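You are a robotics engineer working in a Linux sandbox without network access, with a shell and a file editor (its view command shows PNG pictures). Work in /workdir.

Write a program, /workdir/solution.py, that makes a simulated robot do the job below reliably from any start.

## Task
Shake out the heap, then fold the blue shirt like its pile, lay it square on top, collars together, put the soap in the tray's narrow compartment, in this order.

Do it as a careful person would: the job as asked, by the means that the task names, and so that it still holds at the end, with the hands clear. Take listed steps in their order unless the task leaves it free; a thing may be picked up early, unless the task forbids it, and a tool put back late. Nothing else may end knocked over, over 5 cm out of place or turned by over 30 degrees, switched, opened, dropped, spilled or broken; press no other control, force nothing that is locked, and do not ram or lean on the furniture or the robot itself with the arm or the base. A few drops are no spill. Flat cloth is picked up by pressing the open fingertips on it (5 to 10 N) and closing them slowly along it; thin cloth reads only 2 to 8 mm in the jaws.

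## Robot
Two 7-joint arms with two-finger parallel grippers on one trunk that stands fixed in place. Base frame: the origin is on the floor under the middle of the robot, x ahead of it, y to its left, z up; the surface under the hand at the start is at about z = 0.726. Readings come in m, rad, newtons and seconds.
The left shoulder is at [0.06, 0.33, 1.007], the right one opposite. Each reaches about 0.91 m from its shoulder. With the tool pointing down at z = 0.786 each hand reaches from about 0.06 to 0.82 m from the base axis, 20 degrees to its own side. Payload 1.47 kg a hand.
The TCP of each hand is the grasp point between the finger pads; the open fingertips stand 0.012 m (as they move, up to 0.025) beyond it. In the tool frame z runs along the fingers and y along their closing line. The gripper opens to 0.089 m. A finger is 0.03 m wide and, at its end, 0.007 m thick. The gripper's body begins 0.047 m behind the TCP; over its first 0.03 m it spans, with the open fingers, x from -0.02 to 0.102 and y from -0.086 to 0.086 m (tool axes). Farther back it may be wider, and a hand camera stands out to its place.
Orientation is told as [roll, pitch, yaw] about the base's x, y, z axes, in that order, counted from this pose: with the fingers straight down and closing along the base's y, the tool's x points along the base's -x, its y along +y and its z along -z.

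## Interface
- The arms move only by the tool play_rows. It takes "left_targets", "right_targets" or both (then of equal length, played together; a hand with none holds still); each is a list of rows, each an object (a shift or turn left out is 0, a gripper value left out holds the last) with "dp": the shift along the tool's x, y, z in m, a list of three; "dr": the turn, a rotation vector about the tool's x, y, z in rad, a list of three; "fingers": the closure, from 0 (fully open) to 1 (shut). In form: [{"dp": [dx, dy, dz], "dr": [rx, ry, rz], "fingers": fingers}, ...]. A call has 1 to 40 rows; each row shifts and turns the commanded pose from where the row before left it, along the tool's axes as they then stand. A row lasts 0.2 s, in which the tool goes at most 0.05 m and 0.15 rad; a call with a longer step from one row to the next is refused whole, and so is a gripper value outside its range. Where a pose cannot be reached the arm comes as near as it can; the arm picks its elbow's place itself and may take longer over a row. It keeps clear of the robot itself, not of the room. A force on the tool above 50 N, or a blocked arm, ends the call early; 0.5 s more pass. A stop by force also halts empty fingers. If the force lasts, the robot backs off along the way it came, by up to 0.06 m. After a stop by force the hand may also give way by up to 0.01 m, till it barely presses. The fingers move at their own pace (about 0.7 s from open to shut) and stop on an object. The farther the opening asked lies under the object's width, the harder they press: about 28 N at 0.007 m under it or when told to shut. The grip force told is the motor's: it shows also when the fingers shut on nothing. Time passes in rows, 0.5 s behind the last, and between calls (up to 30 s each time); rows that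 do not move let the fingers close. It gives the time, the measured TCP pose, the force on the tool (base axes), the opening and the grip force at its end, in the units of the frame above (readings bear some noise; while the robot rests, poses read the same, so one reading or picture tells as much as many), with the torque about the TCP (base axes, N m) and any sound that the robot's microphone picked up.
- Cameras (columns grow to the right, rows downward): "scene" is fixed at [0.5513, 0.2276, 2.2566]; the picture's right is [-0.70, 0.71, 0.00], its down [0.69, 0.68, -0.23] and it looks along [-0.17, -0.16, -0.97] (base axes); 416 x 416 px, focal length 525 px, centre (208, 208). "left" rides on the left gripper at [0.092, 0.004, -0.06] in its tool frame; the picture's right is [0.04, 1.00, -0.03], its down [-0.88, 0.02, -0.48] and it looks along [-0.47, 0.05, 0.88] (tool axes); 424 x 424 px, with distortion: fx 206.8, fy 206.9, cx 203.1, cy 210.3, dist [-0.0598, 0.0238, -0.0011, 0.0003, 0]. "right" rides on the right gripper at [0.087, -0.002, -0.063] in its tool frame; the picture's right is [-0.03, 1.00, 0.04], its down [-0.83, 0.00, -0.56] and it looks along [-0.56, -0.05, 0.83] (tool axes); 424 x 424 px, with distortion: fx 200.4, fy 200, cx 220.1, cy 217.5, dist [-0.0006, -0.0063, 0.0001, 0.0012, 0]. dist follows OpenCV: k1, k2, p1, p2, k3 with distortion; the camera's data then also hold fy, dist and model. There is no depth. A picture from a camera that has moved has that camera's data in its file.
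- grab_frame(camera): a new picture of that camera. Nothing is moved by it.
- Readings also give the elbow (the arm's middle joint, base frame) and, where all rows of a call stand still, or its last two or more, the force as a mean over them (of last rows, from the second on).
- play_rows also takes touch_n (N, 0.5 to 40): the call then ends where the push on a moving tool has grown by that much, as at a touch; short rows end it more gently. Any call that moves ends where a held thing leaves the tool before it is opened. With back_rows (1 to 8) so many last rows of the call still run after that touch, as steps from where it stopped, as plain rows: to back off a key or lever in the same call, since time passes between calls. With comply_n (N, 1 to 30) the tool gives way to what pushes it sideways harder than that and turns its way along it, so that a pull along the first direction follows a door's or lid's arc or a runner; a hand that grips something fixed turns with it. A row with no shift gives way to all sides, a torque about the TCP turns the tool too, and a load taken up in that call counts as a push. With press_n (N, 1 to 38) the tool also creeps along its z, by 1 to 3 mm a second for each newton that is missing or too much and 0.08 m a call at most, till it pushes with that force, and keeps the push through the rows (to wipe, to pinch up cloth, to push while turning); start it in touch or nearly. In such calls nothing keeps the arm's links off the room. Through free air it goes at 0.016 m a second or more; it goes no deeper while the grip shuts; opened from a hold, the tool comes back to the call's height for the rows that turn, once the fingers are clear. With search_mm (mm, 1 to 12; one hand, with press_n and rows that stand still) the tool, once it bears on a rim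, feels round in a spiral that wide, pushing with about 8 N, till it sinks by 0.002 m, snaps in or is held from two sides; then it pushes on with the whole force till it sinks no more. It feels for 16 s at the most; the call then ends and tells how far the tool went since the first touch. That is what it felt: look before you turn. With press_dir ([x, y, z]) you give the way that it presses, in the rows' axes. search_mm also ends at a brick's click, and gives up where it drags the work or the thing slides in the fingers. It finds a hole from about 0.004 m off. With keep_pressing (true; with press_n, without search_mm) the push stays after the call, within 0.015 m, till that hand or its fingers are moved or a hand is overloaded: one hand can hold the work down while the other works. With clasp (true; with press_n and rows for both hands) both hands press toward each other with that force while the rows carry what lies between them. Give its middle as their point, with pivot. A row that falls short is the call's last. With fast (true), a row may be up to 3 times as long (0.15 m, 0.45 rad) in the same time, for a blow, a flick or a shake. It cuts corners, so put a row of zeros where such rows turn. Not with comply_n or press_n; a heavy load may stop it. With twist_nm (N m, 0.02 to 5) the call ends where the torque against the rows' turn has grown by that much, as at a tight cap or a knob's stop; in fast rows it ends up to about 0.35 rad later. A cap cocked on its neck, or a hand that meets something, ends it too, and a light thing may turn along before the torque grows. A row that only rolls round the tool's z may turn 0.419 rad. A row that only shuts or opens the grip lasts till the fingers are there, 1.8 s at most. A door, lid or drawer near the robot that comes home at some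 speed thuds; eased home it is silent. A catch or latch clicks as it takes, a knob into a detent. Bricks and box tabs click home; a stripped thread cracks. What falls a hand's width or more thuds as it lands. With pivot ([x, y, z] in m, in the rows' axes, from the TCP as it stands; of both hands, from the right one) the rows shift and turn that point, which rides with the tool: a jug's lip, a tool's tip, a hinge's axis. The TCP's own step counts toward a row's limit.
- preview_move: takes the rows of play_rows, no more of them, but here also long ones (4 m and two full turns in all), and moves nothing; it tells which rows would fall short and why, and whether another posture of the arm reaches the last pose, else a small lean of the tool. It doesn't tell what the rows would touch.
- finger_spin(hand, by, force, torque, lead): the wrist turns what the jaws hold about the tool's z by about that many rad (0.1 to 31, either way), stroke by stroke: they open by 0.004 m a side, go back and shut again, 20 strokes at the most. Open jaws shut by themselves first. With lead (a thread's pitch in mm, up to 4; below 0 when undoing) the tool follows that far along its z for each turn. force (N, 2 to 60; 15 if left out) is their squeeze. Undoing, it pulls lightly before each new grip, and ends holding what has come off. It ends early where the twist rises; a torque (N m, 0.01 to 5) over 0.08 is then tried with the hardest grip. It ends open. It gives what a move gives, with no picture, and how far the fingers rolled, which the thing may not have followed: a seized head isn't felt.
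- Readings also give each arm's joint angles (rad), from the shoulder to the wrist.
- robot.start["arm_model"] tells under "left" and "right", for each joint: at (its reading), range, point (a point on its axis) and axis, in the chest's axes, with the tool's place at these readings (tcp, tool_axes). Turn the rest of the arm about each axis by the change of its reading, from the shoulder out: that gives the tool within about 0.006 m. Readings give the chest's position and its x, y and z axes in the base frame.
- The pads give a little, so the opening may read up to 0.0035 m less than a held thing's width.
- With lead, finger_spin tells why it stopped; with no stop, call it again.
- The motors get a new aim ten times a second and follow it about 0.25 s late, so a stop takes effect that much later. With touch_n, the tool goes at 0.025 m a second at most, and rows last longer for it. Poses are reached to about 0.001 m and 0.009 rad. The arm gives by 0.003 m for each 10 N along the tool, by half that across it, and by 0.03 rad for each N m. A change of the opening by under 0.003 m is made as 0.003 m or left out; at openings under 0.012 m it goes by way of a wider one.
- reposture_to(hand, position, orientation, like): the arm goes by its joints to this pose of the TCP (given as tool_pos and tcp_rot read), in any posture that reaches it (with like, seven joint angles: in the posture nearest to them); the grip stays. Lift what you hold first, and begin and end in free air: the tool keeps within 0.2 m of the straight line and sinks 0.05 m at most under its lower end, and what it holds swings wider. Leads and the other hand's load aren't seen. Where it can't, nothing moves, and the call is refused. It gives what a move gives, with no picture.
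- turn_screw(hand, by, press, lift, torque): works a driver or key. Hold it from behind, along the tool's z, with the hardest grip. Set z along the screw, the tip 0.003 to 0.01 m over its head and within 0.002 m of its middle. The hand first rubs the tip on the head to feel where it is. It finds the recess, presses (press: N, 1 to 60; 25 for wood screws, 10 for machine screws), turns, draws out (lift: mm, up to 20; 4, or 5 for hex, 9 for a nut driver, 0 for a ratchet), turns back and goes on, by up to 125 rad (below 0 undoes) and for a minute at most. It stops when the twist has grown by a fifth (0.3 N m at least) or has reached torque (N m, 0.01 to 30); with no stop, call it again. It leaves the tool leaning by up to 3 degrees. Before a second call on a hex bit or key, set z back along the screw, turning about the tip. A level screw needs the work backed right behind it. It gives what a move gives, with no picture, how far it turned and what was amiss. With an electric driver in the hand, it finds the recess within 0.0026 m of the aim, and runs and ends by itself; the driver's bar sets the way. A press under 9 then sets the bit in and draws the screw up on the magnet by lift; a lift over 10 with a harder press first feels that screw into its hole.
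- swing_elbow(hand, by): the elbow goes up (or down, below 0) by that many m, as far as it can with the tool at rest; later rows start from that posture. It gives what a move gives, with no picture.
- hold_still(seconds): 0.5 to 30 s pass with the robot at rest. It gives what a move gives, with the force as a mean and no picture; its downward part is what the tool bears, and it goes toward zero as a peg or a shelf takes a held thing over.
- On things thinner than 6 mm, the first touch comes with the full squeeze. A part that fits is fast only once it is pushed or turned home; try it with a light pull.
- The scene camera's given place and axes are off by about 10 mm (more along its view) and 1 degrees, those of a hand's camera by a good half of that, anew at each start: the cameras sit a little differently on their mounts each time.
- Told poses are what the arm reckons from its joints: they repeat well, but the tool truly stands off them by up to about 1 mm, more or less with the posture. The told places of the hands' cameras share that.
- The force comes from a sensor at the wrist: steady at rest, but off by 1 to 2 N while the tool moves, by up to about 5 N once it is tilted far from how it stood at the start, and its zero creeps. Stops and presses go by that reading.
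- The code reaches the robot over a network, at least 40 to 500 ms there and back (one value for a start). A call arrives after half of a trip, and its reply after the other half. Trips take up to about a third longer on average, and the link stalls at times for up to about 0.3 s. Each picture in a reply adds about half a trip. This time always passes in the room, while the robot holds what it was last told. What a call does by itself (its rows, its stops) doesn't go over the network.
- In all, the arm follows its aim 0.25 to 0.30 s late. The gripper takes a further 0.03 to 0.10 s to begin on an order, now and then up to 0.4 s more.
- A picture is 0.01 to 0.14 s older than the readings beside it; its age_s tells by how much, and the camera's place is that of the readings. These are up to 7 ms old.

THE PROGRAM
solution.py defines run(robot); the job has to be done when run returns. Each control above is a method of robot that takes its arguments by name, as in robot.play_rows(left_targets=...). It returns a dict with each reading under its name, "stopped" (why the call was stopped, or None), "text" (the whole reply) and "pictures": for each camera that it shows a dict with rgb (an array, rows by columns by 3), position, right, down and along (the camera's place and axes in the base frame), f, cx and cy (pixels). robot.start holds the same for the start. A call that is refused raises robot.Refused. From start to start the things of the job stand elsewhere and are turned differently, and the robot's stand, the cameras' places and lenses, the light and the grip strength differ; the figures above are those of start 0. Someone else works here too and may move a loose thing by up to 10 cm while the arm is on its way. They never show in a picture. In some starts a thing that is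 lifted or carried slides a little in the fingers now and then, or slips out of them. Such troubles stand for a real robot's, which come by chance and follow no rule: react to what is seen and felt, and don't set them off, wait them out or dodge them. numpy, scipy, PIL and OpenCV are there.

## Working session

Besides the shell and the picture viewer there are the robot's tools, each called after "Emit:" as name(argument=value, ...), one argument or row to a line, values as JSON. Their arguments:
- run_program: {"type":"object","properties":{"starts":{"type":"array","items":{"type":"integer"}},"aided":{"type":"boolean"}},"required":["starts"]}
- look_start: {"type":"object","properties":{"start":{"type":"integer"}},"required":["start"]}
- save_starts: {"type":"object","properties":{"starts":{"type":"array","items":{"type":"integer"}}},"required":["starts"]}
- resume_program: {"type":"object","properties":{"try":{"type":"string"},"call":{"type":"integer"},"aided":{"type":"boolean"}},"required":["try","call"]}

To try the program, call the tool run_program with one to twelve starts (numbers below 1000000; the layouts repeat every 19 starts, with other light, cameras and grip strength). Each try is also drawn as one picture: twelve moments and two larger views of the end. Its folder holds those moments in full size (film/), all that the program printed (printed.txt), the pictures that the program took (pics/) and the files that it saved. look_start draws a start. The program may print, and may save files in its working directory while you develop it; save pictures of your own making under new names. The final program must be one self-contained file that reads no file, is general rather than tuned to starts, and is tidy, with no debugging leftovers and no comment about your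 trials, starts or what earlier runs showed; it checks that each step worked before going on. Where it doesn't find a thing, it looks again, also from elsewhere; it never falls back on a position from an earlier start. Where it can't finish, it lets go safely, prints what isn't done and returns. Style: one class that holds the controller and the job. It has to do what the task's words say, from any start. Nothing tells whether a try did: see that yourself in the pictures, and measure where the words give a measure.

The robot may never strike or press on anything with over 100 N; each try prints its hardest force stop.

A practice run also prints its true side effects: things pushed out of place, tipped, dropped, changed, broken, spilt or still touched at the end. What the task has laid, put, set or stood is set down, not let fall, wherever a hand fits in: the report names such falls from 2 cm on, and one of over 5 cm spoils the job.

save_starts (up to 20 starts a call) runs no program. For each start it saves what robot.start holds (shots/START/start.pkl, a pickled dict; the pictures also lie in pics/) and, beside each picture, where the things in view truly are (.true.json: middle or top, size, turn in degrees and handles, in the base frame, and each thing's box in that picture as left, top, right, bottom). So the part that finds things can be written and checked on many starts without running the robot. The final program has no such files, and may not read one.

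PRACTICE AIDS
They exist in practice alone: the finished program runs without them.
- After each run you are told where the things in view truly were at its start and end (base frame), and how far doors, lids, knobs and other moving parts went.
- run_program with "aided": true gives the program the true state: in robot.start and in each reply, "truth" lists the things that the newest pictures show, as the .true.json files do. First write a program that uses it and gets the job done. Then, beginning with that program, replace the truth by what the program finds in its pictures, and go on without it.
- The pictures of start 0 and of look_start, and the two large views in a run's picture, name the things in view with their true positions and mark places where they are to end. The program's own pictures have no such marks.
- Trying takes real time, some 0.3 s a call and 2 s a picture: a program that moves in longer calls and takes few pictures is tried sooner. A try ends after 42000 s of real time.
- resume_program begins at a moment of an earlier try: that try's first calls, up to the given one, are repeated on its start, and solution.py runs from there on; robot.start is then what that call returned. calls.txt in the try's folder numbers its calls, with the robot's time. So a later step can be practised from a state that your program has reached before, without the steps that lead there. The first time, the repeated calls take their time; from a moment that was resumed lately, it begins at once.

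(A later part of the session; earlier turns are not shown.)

View /workdir/dbg/t.png

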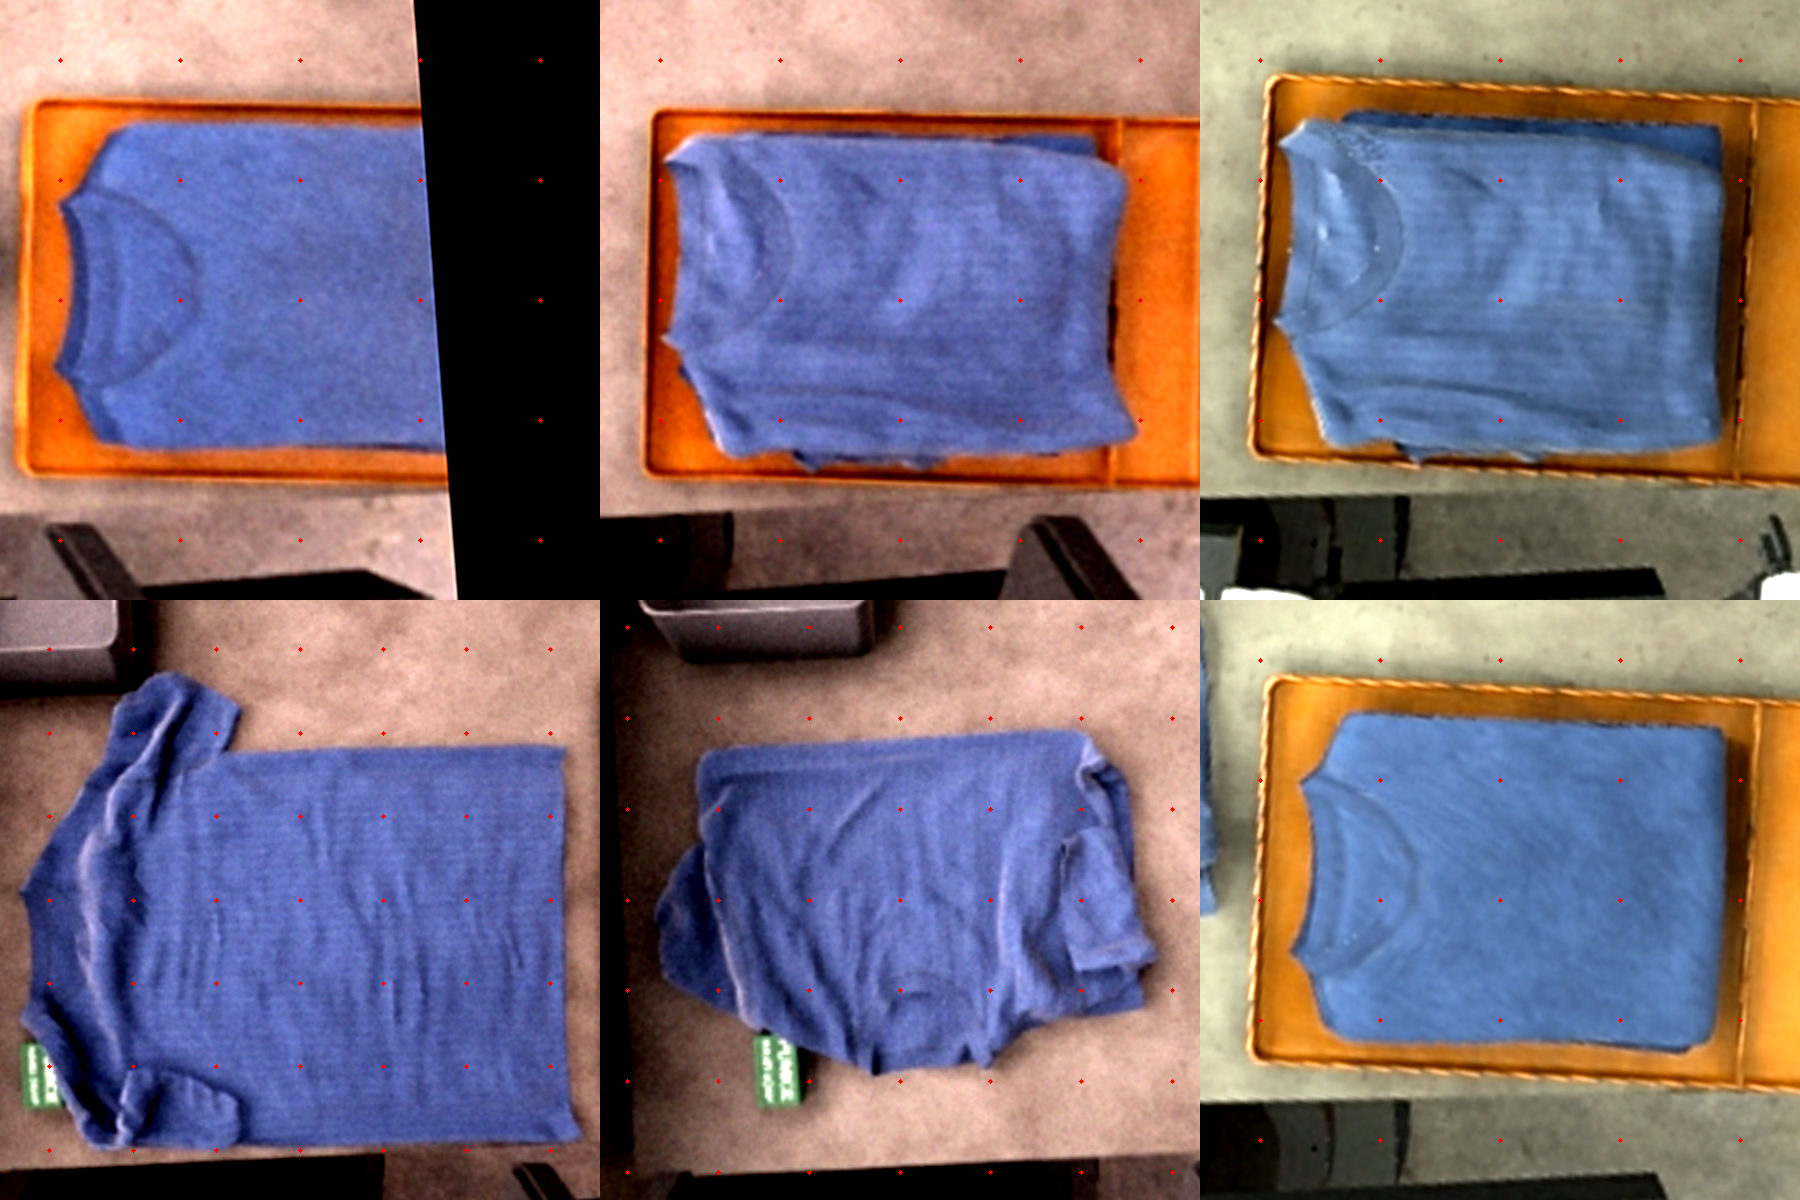

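```bash
cd /workdir; ls; ls dev sim dbg; ls sim/data | wc -l; cat dev/mk.sh; cat dev/a_head.py; cat dev/b_ctrl.py
```

```text
__pycache__
dbg
dev
pics
runs
shots
sim
solution.py
start0
dbg:
all_left.png
all_right.png
all_scene.png
mix.py
sheet.py
survey.py
t.png
tab.py
tv.py
util.py
vs.py
zoom.py

dev:
a_head.py
b_ctrl.py
e11.py
e12.py
e13.py
e14.py
e15.py
e16.py
e17.py
f15.py
fitik.py
kin.py
mk.sh
mock.py
old
z_dev.py

sim:
cloth.py
data
g0.log
g1.log
gen.py
jit.py
lab.py
t1.py
t2.py
t3.py
t4.py
t5.py
t6.py
tj.py
142
#!/bin/bash
cd /workdir/dev; cat a_head.py b_ctrl.py $(ls [c-d]_*.py 2>/dev/null) z_dev.py "$@" > ../solution.py; python3 -m py_compile ../solution.py
"""Shake out a heaped shirt, fold it like its pile, stack it there, and put the soap in the tray."""
import cv2
import numpy as np
from scipy import ndimage, optimize
from scipy.spatial.transform import Rotation

HANDS = ("left", "right")
OTHER = {"left": "right", "right": "left"}
SIDE = {"left": 1, "right": -1}
TOLD_ZERO = np.diag([-1.0, 1.0, -1.0])      # tool axes at a told orientation of zero
CAMERA_AHEAD = np.diag([1.0, -1.0, -1.0])   # tool axes with the fingers down and the camera towards +x
UPPER_ARM, FOREARM = 0.2977, 0.351
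WRIST_TO_TIP = (0.076, 0.272)               # along the tool's x and z
FINGERTIP = 0.025                           # shut fingertips beyond the TCP
JAWS = 0.089
REACH = 0.909


class Trouble(Exception):
    """A step did not work."""


def unit(angle):
    return np.stack([np.cos(angle), np.sin(angle)], -1)


def heading(vector):
    vector = np.asarray(vector)
    return np.arctan2(vector[..., 1], vector[..., 0])


def wrap(angle, near=0.0, period=2 * np.pi):
    return (angle - near + period / 2) % period - period / 2 + near


def norm(vector):
    return np.linalg.norm(vector, axis=-1)


def tool_axes(yaw, lean):
    """Tool turned by yaw about the vertical, then tipped so that its fingers lean along the 2-vector lean."""
    yaw, lean = np.asarray(yaw, float), np.asarray(lean, float)
    zero = np.zeros_like(yaw)
    tip = Rotation.from_rotvec(np.stack([lean[..., 1], -lean[..., 0], zero], -1))
    return tip * Rotation.from_rotvec(np.stack([zero, zero, yaw], -1)) * Rotation.from_matrix(CAMERA_AHEAD)


def project(picture, points):
    """Pixel (column, row) of base-frame points; far outside the picture for those the lens cannot see."""
    rays = np.asarray(points, float) - picture["position"]
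    depth = np.maximum(rays @ picture["along"], 1e-3)
    x, y = rays @ picture["right"] / depth, rays @ picture["down"] / depth
    k1, k2, p1, p2, k3 = picture.get("dist", np.zeros(5))
    r2 = np.minimum(x * x + y * y, 3.0)
    gain = 1 + r2 * (k1 + r2 * (k2 + r2 * k3))
    x, y = x * gain + 2 * p1 * x * y + p2 * (r2 + 2 * x * x), y * gain + p1 * (r2 + 2 * y * y) + 2 * p2 * x * y
    pixels = np.stack([picture["cx"] + picture["f"] * x, picture["cy"] + picture.get("fy", picture["f"]) * y], -1)
    return np.where(r2[..., None] < 3.0, pixels - 0.5, -1e3)


def colour_ratio(image, over, under):
    """Log ratio of two colour channels: it hardly changes with the brightness."""
    image = cv2.GaussianBlur(image.astype(np.float32), (0, 0), 0.8) + 4
    return np.log(image[..., over] / image[..., under])


def largest_blob(mask, clean=3):
    mask = cv2.morphologyEx(mask.astype(np.uint8), cv2.MORPH_OPEN, np.ones((clean, clean), np.uint8))
    outlines, _ = cv2.findContours(mask, cv2.RETR_EXTERNAL, cv2.CHAIN_APPROX_NONE)
    blob = np.zeros_like(mask)
    if outlines:
        cv2.drawContours(blob, [max(outlines, key=cv2.contourArea)], 0, 1, -1)
    return blob > 0


class ShirtJob:
    """Controller and job. Places are given in the bench frame: u inwards from the bench's near edge,
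    v to the left from the middle of the free lane beside the tray, h above the bench."""

    CELL = 0.002
    MAP_U = np.arange(0.80, -0.12, -CELL)
    MAP_V = np.arange(0.70, -0.76, -CELL)

    def __init__(self, robot):
        self.robot = robot
        self.state = robot.start
        self.shoulder = {h: np.array([0.06, 0.33 * SIDE[h], 1.007]) for h in HANDS}
        self.origin = np.array([0.25, 0.0, 0.726])
        self.turn = 0.0
        self.cells = np.stack(np.meshgrid(self.MAP_U, self.MAP_V, indexing="ij"), -1)

    # ---------------------------------------------------------------- frames and motion

    def call(self, control, **arguments):
        reply = getattr(self.robot, control)(**arguments)
        if "left_tool_pos" in reply:
            self.state = reply
        return reply

    def bench_axes(self):
        c, s = np.cos(self.turn), np.sin(self.turn)
        return np.array([[c, -s, 0], [s, c, 0], [0, 0, 1]])

    def to_base(self, points):
        return np.asarray(points, float) @ self.bench_axes().T + self.origin

    def to_bench(self, points):
        return (np.asarray(points, float) - self.origin) @ self.bench_axes()

    def axes(self, hand):
        """Tool axes of a hand in the base frame, as columns."""
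        return Rotation.from_euler("xyz", self.state[hand + "_tcp_rot"]).as_matrix() @ TOLD_ZERO

    def place(self, hand):
        """Place of a hand's fingertips."""
        return self.to_bench(self.state[hand + "_tool_pos"] + FINGERTIP * self.axes(hand)[:, 2])

    def force(self, hand):
        return np.array(self.state[hand + "_wrist_force"]) @ self.bench_axes()

    def holds(self, hand):
        return 0.0008 < self.state[hand + "_gripper_width"] < 0.025

    def from_shoulder(self, hand, points):
        return np.asarray(points, float) - self.to_bench(self.shoulder[hand])[:np.shape(points)[-1]]

    def outward(self, hand, points):
        """Heading from a hand's shoulder to these places."""
        return heading(self.from_shoulder(hand, points))

    def pose(self, hand):
        """(u, v, h, yaw, lean along u, lean along v) of a hand."""
        axes = self.bench_axes().T @ self.axes(hand)
        flat = norm(axes[:2, 2])
        lean = axes[:2, 2] / max(flat, 1e-9) * np.arctan2(flat, -axes[2, 2])
        camera = CAMERA_AHEAD @ tool_axes(0.0, lean).inv().apply(axes[:, 0])
        place = self.place(hand)
        return np.r_[place, wrap(heading(camera), self.outward(hand, place)), lean]

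    def reachable(self, hand, poses):
        """The poses, drawn in to the arm's reach and leaning outwards or inwards as far as that takes."""
        poses = np.array(poses, float)
        arm = self.from_shoulder(hand, poses[:, :3])
        excess = np.maximum(1 - np.sqrt(REACH ** 2 - arm[:, 2] ** 2) / norm(arm[:, :2]), 0)
        poses[:, :2] -= arm[:, :2] * excess[:, None]
        arm = self.from_shoulder(hand, poses[:, :3])
        length, tool = norm(arm), np.hypot(*WRIST_TO_TIP)
        wrist = np.interp(length, [0.765, 0.919], [0.605, 0.642])
        slack = np.arccos(np.clip((length ** 2 + tool ** 2 - wrist ** 2) / (2 * length * tool), -1, 1))
        least = np.arccos(-arm[:, 2] / norm(arm)) - np.arctan2(*WRIST_TO_TIP) - slack
        room = (norm(arm[:, :2]) - np.interp(arm[:, 2], [0.0, 0.3], [0.18, 0.12])) / tool
        most = np.arcsin(np.minimum(room, 0.9)) + 5 * np.maximum(room - 0.9, 0) - np.arctan2(*WRIST_TO_TIP)
        out = unit(heading(arm))
        lean = (poses[:, 4:] * out).sum(1)
        poses[:, 4:] += out * (np.maximum(np.minimum(lean, most), least) - lean)[:, None]
        return poses

    def move(self, *legs, speed=0.5, **options):
        """Play legs one after the other. A leg maps hands to their goals (at, yaw, lean, gap; each optional)
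        and may give its own speed or least number of rows. A goal with a place and no lean is upright."""
        hands = [h for h in HANDS if any(h in leg for leg in legs)]
        track = {h: [self.pose(h)] for h in hands}
        gaps = {h: [] for h in hands}
        share = np.linspace(0, 1, 25)
        for leg in legs:
            step = 0.198 * min(leg.get("speed", speed), 0.24 if options else 0.74)
            swing = 0.14 if step < 0.05 else 0.36
            lines, cost = {}, np.full(len(share) - 1, 1e-9)
            for h in hands:
                goal, first = leg.get(h, {}), track[h][-1]
                at = goal.get("at", first[:3])
                last = np.r_[at, goal.get("yaw", first[3]), goal.get("lean", (0, 0) if "at" in goal else first[4:])]
                fit = (lambda poses: self.reachable(h, poses)) if "at" in goal else np.array
                lines[h] = fit(first + share[:, None] * (fit([last])[0] - first))
                lines[h] += (1 - share[:, None]) * (first - lines[h][0])
                axes = tool_axes(lines[h][:, 3], lines[h][:, 4:])
                cost = np.max([cost, (axes[:-1].inv() * axes[1:]).magnitude() / swing,
                               norm(np.diff(lines[h][:, :3] - axes.apply([0, 0, FINGERTIP]), axis=0)) / step], 0)
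            cost = np.r_[0, np.cumsum(cost)]
            marks = np.linspace(0, cost[-1], max(leg.get("rows", 1), int(np.ceil(cost[-1]))) + 1)[1:]
            for h in hands:
                track[h] += list(np.stack([np.interp(marks, cost, column) for column in lines[h].T], -1))
                gaps[h] += [leg.get(h, {}).get("gap")] * len(marks)
        rows = {}
        for h in hands:
            poses = np.array(track[h])
            axes = tool_axes(poses[:, 3], poses[:, 4:])
            shifts = axes[:-1].inv().apply(np.diff(poses[:, :3] - axes.apply([0, 0, FINGERTIP]), axis=0))
            turns = (axes[:-1].inv() * axes[1:]).as_rotvec()
            if norm(shifts).max() > 0.0499 or norm(turns).max() > 0.1499:
                options["fast"] = True
            rows[h] = [{"dp": dp.tolist(), "dr": dr.tolist(), **({} if gap is None else {"fingers": 1 - float(gap) / JAWS})}
                       for dp, dr, gap in zip(shifts, turns, gaps[h])]
        for start in range(0, len(rows[hands[0]]), 40):
            reply = self.call("play_rows", **{h + "_targets": rows[h][start:start + 40] for h in hands}, **options)
            if reply["stopped"]:
                break
        return reply["stopped"]

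    def reposture(self, hand, at, yaw, lean):
        """Go to a pose by the joints, ending with the elbow straight above the line to the hand."""
        arm = self.from_shoulder(hand, at)
        out = heading(arm)
        tip = np.dot(lean, unit(out))
        side, along = WRIST_TO_TIP
        reach = norm(arm[:2]) - along * np.sin(tip) - side * np.cos(tip)
        rise = arm[2] + along * np.cos(tip) - side * np.sin(tip)
        bend = np.arccos(np.clip((reach ** 2 + rise ** 2 - UPPER_ARM ** 2 - FOREARM ** 2) / (2 * UPPER_ARM * FOREARM), -1, 1))
        lift = np.arctan2(reach, rise) - np.arctan2(FOREARM * np.sin(bend), UPPER_ARM + FOREARM * np.cos(bend)) - 0.177
        elbow = bend + 0.4
        like = [-SIDE[hand] * (out + self.turn), lift, 0, elbow, 0, np.pi - tip - lift - elbow, SIDE[hand] * wrap(yaw - out)]
        axes = self.bench_axes() @ tool_axes(yaw, lean).as_matrix()
        self.call("reposture_to", hand=hand, position=(self.to_base(at) - FINGERTIP * axes[:, 2]).tolist(), like=[float(q) for q in like],
                  orientation=Rotation.from_matrix(axes @ TOLD_ZERO).as_euler("xyz").tolist())

    def straighten(self, hand):
        """Bring back an elbow that has wandered sideways; the hand has to be in free air."""
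        joints = self.state[hand + "_joint angles"]
        if max(abs(joints[2]), abs(joints[4])) > 0.6:
            pose = self.pose(hand)
            self.reposture(hand, pose[:3], pose[3], pose[4:])

    # ---------------------------------------------------------------- seeing

    def picture(self, camera):
        return self.call("grab_frame", camera=camera)["pictures"][camera]

    def top_view(self, picture, height=0.003):
        """The picture laid on the map of the bench at this height, and which cells it covers."""
        coarse = cv2.resize(self.cells, None, fx=0.2, fy=0.2, interpolation=cv2.INTER_AREA)
        pixels = project(picture, self.to_base(np.dstack([coarse, np.full(coarse.shape[:2], height)])))
        pixels = cv2.resize(pixels.astype(np.float32), self.cells.shape[1::-1], interpolation=cv2.INTER_LINEAR)
        seen = ((pixels > 1) & (pixels < len(picture["rgb"]) - 2)).all(-1)
        return cv2.remap(np.ascontiguousarray(picture["rgb"]), pixels, None, cv2.INTER_LINEAR), seen

    def cloth_in(self, picture, height=0.003):
        """Map of the loose shirt in a picture."""
        view, seen = self.top_view(picture, height)
        blue = colour_ratio(view, 2, 0)
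        u, v = self.cells[..., 0], self.cells[..., 1]
        lane = seen & (u > 0) & (np.abs(v) < self.lane)
        bench, cloth = np.percentile(blue[lane], [8, 96])
        return largest_blob((blue > bench + 0.55 * max(cloth - bench, 0.5)) & seen & (u > -0.01) & (v > -self.lane))

    def corner(self, cloth, direction, inset=0.022):
        """Where to pinch the part of the cloth that lies farthest in a direction, and which way it points."""
        points = self.cells[cloth]
        tip = points[np.argmax(points @ direction)]
        way = heading(tip - points[norm(points - tip) < 0.05].mean(0))
        return tip - inset * unit(way), way

    # ---------------------------------------------------------------- handling cloth
```

```bash
cd /workdir; cat dev/z_dev.py dev/f15.py dev/e17.py
```

```text
import time, pickle, traceback
np.set_printoptions(precision=3, suppress=True, linewidth=200)
class Dev(ShirtJob):
    def __init__(s, robot):
        s.n = 0; s.truth = {}; s.hist = []; s.f = open('log.txt', 'w'); s.note(robot.start)
        super().__init__(robot)
    def note(s, r):
        for t in r.get('truth') or []:
            n = t['name']
            if n != 'folded blue shirt' or n not in s.truth or t['centre'][2] > s.truth[n]['centre'][2] - .005: s.truth[n] = t
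    def log(s, *a): print(*a, file=s.f, flush=True)
    def keys(s):
        sh = s.truth['blue shirt']; return s.to_bench(sh['own_corners'] + [sh['neck']])
    def call(s, name, **k):
        t = time.time(); r = super().call(name, **k); s.n += 1; s.note(r)
        s.hist.append((name, k, dict(r), dict(origin=s.origin.copy(), turn=s.turn, lane=getattr(s, 'lane', None))))
        if name == 'grab_frame':
            s.log(f"[{s.n}] pic {k['camera']}", *((*np.round(s.keys()*100).astype(int).tolist(), s.truth['blue shirt']['lies_open']) if 'blue shirt' in s.truth else ()))
        else:
            s.log(f"[{s.n}] {name[:4]} {time.time()-t:.0f}s t={r.get('t')} {(r.get('stopped') or '')[10:90]}",
              *[f"{h[0]}:{s.place(h)} w={s.state[h+'_gripper_width']*1000:.1f} F={s.force(h).round(1)}" for h in HANDS if h+'_targets' in k or k.get('hand')==h],
              *[l.replace('out of reach, approached as far as the arm can','OOR') for l in r['text'].split('\n') if 'reach' in l or 'sound' in l or 'heard' in l])
        return r
    def true_frame(s):
        s.reposture('right', [0.15,-0.35,0.5], 0, [0.45,0]); s.picture('right')
        s.reposture('left', [0.15,0.2,0.5], 0, [0.45,0]); s.picture('left')
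        t = s.truth['orange van tray']; s.turn = np.radians(t['yaw'] + 90); s.lane = 0.26
        s.origin = np.r_[np.array(t['centre'][:2]) - unit(s.turn) * 0.285 + unit(s.turn + np.pi/2) * (t['size'][0]/2 + s.lane), t['foot_top_z'][0]]
        s.log('frame', s.origin.tolist(), s.turn)
    def show(s, pic, cloth, pts=(), height=0.003):
        v = s.top_view(pic, height)[0][..., ::-1].copy()
        cv2.drawContours(v, cv2.findContours(cloth.astype(np.uint8), 0, 1)[0], -1, (0,255,0), 1)
        for p in pts: cv2.circle(v, (int((s.MAP_V[0]-p[1])/s.CELL), int((s.MAP_U[0]-p[0])/s.CELL)), 4, (0,0,255), -1)
        if 'blue shirt' in s.truth:
            for n, p in zip(['H1','H2','S1','S2','N'], s.keys()):
                q = (int((s.MAP_V[0]-p[1])/s.CELL), int((s.MAP_U[0]-p[0])/s.CELL)); cv2.circle(v, q, 2, (0,255,255), -1); cv2.putText(v, n, q, 0, .45, (0,255,255))
        cv2.imwrite(f'v{s.n:03d}.png', v[60:, 50:600])
def run(robot):
    c = Dev(robot)
    try: experiment(c)
    except Exception: c.log(traceback.format_exc())
    pickle.dump(c.hist, open('hist.pkl', 'wb'))
def frame15(c):
    c.turn = np.radians(-4); c.lane = 0.26
    c.origin = np.r_[np.array([.551, -.536]) - unit(c.turn) * 0.29 + unit(c.turn + np.pi/2) * (.1665 + c.lane), .724]
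def raw(c, cam, tag='', h=0.003):
    pic = c.picture(cam); c.show(pic, np.zeros(c.cells.shape[:2], bool), height=h); return pic
def qpinch(c, g, above=.10, gap=.04, press=8, rows=(0,), tilt=0):
    at = lambda z: {h: dict(at=[*p, z+tilt*.02], yaw=y, gap=gap, lean=[0, -SIDE[h]*tilt]) for h, (p, y) in g.items()}
    c.move(at(above), {**at(.025), 'speed': .35}, {**at(.003), 'speed': .1})
    c.move({**{h: dict(gap=gap) for h in g}, 'rows': 3}, *[{h: dict(gap=gap*k) for h in g} for k in rows], press_n=press)
def P(u, s, z, l=0, m=0., y=None, **k): return {**{h: dict(at=[u, m+SIDE[h]*s/2, z], lean=[l, 0], **({} if y is None else {'yaw': -SIDE[h]*y})) for h in HANDS}, **k}
def letgo(c, gap=.035):
    c.move({h: dict(gap=gap) for h in HANDS}, {h: dict(at=c.place(h)+[0, 0, .08]) for h in HANDS},
           {'left': dict(at=[.12, .14, .48], yaw=0, lean=[.45, 0], gap=JAWS), 'right': dict(at=[.1, -.3, .42], yaw=0, lean=[.3, 0])})
    for h in HANDS: c.straighten(h)
def look(c):
    pic = c.picture('left'); cloth = c.cloth_in(pic); c.show(pic, cloth); return cloth, c.keys()[:, :2]
def uv(a): return np.array(a)/norm(a)
def tension(c): return (c.force('right')-c.force('left'))[1]/2
def must(c):
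    assert type(c.robot).__name__ == 'Mock' or all(c.holds(h) for h in HANDS)
def prep(c):
    L = lambda at, o=0, **k: {'left': dict(at=at, lean=o*unit(c.outward('left', at)), **k)}
    c.reposture('right', [.1,-.3,.42], 0, [.3,0]); c.reposture('left', [.15,.2,.4], 0, [.4,0])
    c.move(L([.069,.39,.1], yaw=.28, gap=.07), {**L([.069,.39,.004]), 'speed': .2}, {'left': dict(gap=.04)}, L([.069,.39,.04]), L([.03,.525,.04], yaw=-np.pi/2),
           {**L([.03,.525,.005]), 'speed': .1}, {'left': dict(gap=.065)}, L([.03,.525,.1]), L([.15,.38,.2], gap=.05, yaw=0))
    c.reposture('left', [.25,.305,.15], 0, .8*unit(c.outward('left', [.25,.305])))
    c.move({**L([.30,.31,.055], o=.8), 'speed': .2}, {'left': dict(gap=0)})
    c.move(L([.60,.31,.058], o=.8), speed=.15)
    c.move({'left': dict(gap=.03)}, L([.56,.31,.14], o=.8), L([.4,.3,.2], yaw=0))
def hang(c, s, D, m, y, stretch=True):
    must(c); c.move({h: dict(at=c.place(h)*.97+.03*c.place(OTHER[h])+[0, 0, .2]) for h in HANDS}, P(.25, s, D+.05, .5, m, y)); must(c)
    while stretch and tension(c) < 1.2 and s < .62:
        s += .025; c.move(P(.25, s, D+.05, .5, m, y)); must(c)
    return s
def lay(c, s, D, m, u):
    far = min(u+D, .50)
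    c.move(P(far, s, D+.03, .9, m, speed=.3), P(far, s, D-.03, .9, m, speed=.15), P(u+.2, s, .2, 0, m), P(u, s, .015, 0, m, speed=.25), speed=.35); must(c)
def ends(c, cloth, u, inset=.028):
    pts = c.cells[cloth & (abs(c.cells[...,0]-u) < .004)]
    if type(c.robot).__name__ == 'Mock': return np.array([u,.38]), np.array([u,-.18])
    return np.array([u, pts[:,1].max()-inset]), np.array([u, pts[:,1].min()+inset])
def fake(c): return type(c.robot).__name__ == 'Mock'
def two(c, cloth, uh, us, yl, yr, **k):
    q, p = ends(c, cloth, uh)[0], ends(c, cloth, us)[1]; c.log(q, p); assert q[1]-p[1] > .42
    qpinch(c, {'left': (q, yl), 'right': (p, yr)}, **k); must(c); return norm(q-p), (q+p)[1]/2
def edge(c, cloth, axis, at, default):
    if fake(c): return default
    pts = c.cells[cloth & (abs(c.cells[...,1-axis]-at) < .004)][:, axis]; return pts.min(), pts.max()
def shove(c, v0, v1):
    d = np.sign(v1-v0); R = lambda v, z, **k: {'right': dict(at=[.31, v, z], lean=[0, .3*d], yaw=-d*np.pi/2, gap=JAWS), **k}
    c.move(R(v0-d*.04, .15), R(v0-d*.04, .0, speed=.2), R(v1-d*.015, .0, speed=.12)); c.move(R(v1-d*.03, .0), R(v1-d*.04, .15))
def drape(c, s, m, u, floor, L=.365):
    far = u+L
    c.move(P(far-.05, s, floor+L+.05, 0, m, 0), P(far, s, floor+L+.03, 0, m, speed=.12), P(far, s, floor+L+.01, 0, m, rows=3), speed=.25); c.picture('scene')
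    c.move(P(far-.06, s, floor+L-.04, 0, m), P(u+.03, s, floor+.06, 0, m), P(u, s, floor+.025, 0, m), speed=.18)
def settle(c, hands, want=6):
    for i in range(5):
        F = {h: c.force(h)[2] for h in hands}
        if fake(c) or all(want/2 < f < want+7 for f in F.values()): break
        c.move({h: dict(at=c.place(h)-[0, 0, .003 if F[h] < 1.2 else want*.0003+(want-F[h])*.0002], lean=c.pose(h)[4:]) for h in hands})
def qpinch(c, g, above=.10, gap=.04, tilt=0, floor=0, **k):
    at = lambda z: {h: dict(at=[*p, z+tilt*.015+floor], yaw=y, gap=gap, lean=[0, -SIDE[h]*tilt]) for h, (p, y) in g.items()}
    c.move(at(above), {**at(.02), 'speed': .35}, {**at(.0), 'speed': .1}); settle(c, g)
    c.move({h: dict(gap=0) for h in g})
def letgo(c, gap=.035, v=.16):
    c.move({h: dict(gap=gap) for h in HANDS}, {h: dict(at=c.place(h)+[0, .02*SIDE[h], .05], lean=c.pose(h)[4:]) for h in HANDS},
           {'left': dict(at=[.15, .3, .2])}, {'right': dict(at=[.3, -.3, .25])},
           {'left': dict(at=[.12, v, .48], yaw=0, lean=[.45, 0], gap=JAWS), 'right': dict(at=[.1, -.4, .42], yaw=0, lean=[.3, 0])})
    for h in HANDS: c.straighten(h)
def stay(c, h, dz=0, **k): return dict(at=c.place(h)+[0, 0, dz], lean=c.pose(h)[4:], **k)
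def qpinch(c, g, above=.10, gap=.04, tilt=0, floor=0, **k):
    at = lambda z: {h: dict(at=[*p, z+tilt*.015+floor], yaw=y, gap=gap, lean=tilt*unit(y)) for h, (p, y) in g.items()}
    c.move(at(above), {**at(.02), 'speed': .35}, {**at(.0), 'speed': .1}); settle(c, g)
    c.move({**{h: stay(c, h, .0005, gap=0) for h in g}, 'rows': 3})
def wrench(c, C0, t0, C1, t1, half=.26):
    d = np.sign(t1-t0); e = C1-C0; P = (C0+C1)/2+np.array([-e[1], e[0]])/2/np.tan((t1-t0)/2); G = C0-(half-.003)*unit(t0)
    R = lambda t, z, a, **k: {'right': dict(at=[*(P+norm(G-P)*unit(heading(G-P)+t-t0)), z], yaw=t-d*a-np.pi*(d < 0), gap=JAWS), **k}
    c.move(R(t0, .1, .9), R(t0, -.005, .9, speed=.15), R(t0, -.005, .33, speed=.15))
    c.move(*[R(t, -.005, .33) for t in np.linspace(t0, t1, 13)[1:]], speed=.15)
    c.move(R(t1, -.005, .7, speed=.15), R(t1, .15, .7))
def letgo(c, gap=.045, v=.16):
    c.move({**{h: dict(gap=gap) for h in HANDS}, 'rows': 2}, {**{h: dict(at=c.place(h)+[0, 0, .14], lean=c.pose(h)[4:]) for h in HANDS}, 'speed': .3},
           {'left': dict(at=[.12, v, .48], yaw=0, lean=[.45, 0], gap=JAWS), 'right': dict(at=[.1, -.4, .42], yaw=0, lean=[.3, 0])})
    for h in HANDS: c.straighten(h)
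def experiment(c):
    frame15(c); m = .09; prep(c); f = fake(c)
    qpinch(c, {'left': ([.085,-.075], -np.pi/2), 'right': ([.42,-.075], 0)}, .14)
    s = hang(c, .53, .58, m, np.pi/2); lay(c, s, .52, m, 0); letgo(c); cloth, K = look(c)
    S = K[2+K[2:4,0].argmax()]
    s, _ = two(c, cloth, .35 if f else S[0]-.095, .4 if f else K[:2,0].max()-.03, 0, 0); m = .07
    s = hang(c, .51, .62, m, np.pi/2); lay(c, s, .58, m, 0); letgo(c); cloth, K = look(c)
    if f: p, q = np.array([.44, .1]), np.array([.02, .1])
    else:
        vp, vq = edge(c, cloth, 1, .38, 0)[0]+.31, edge(c, cloth, 1, .05, 0)[0]+.31
        p, q = np.array([edge(c, cloth, 0, vp, 0)[1]-.026, vp]), np.array([edge(c, cloth, 0, vq, 0)[0]+.02, vq])
    qpinch(c, {'left': (p, 0), 'right': (q, 0)}, gap=.045); must(c); s = norm(p-q)+.01
    R = lambda u, v, z, t, y, l=0, **k: {**{h: dict(at=[*([u, v]+SIDE[h]*s/2*unit(t)), z], yaw=t+y, lean=[l, 0]) for h in HANDS}, **k}
    c.move(R(.23, .1, .2, .1, 0), R(.23, .12, .36, .6, 0), R(.2, .2, .4, 1.1, -.5), R(.04, .28, .4, np.pi/2, -np.pi/2), speed=.35); must(c)
    c.move(P(.04, s, .34, 0, .28, speed=.15), P(.36, s, .05, 0, .28), P(.41, s, .015, 0, .28, speed=.15), speed=.3); letgo(c, v=.25); cloth, K = look(c)
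    C0, C1 = np.array([.29, -.4265]), np.array([.16, -.275]); wrench(c, C0, 0, C1, np.pi/2); c.straighten('right'); raw(c, 'scene', h=.04); raw(c, 'left', h=.04)
    t = c.truth['orange van tray' if f else 'folded blue shirt']; T = c.to_bench(t['centre'])[:2]; c.log(T, t['yaw'])
    if f or norm(T-[.16, -.235]) > .04: T = np.array([.16, -.235])
    v = .145 if f else K[4, 1]-.135; a, b = edge(c, cloth, 0, v, (.1, .42)); hem = .12 if f else K[K[:2, 1].argmin(), 0]; c.log(a, b, hem)
    a = max(a, hem)+.028; b -= .024; s = b-a+.01; u = (a+b)/2
    qpinch(c, {'left': ([a, v], 0), 'right': ([b, v], 0)}, gap=.06); must(c)
    c.move(R(u, v, .15, np.pi, -np.pi), speed=.25); raw(c, 'scene'); c.picture('left'); c.picture('right')
    m = T[1]-.186+.03+s/2; f0 = .043; U = T[0]; F = lambda u, z, l=0, **k: R(U+u, m, z+f0, np.pi/2, -np.pi, l, **k)
    c.move(R(u, v, .35, 2.6, -np.pi), R(.15, .0, .54, 2., -np.pi, .4), F(-.10, .53, .5), speed=.35); must(c)
    c.move(F(-.10, .46, .5, speed=.15), F(.23, .215, .5), F(.08, .21, .3), F(-.04, .11, .3), F(-.11, .03, .3, speed=.15), speed=.3); raw(c, 'scene', h=.06)
    letgo(c, v=-.05); raw(c, 'left', h=.06); raw(c, 'scene', h=.06)
```

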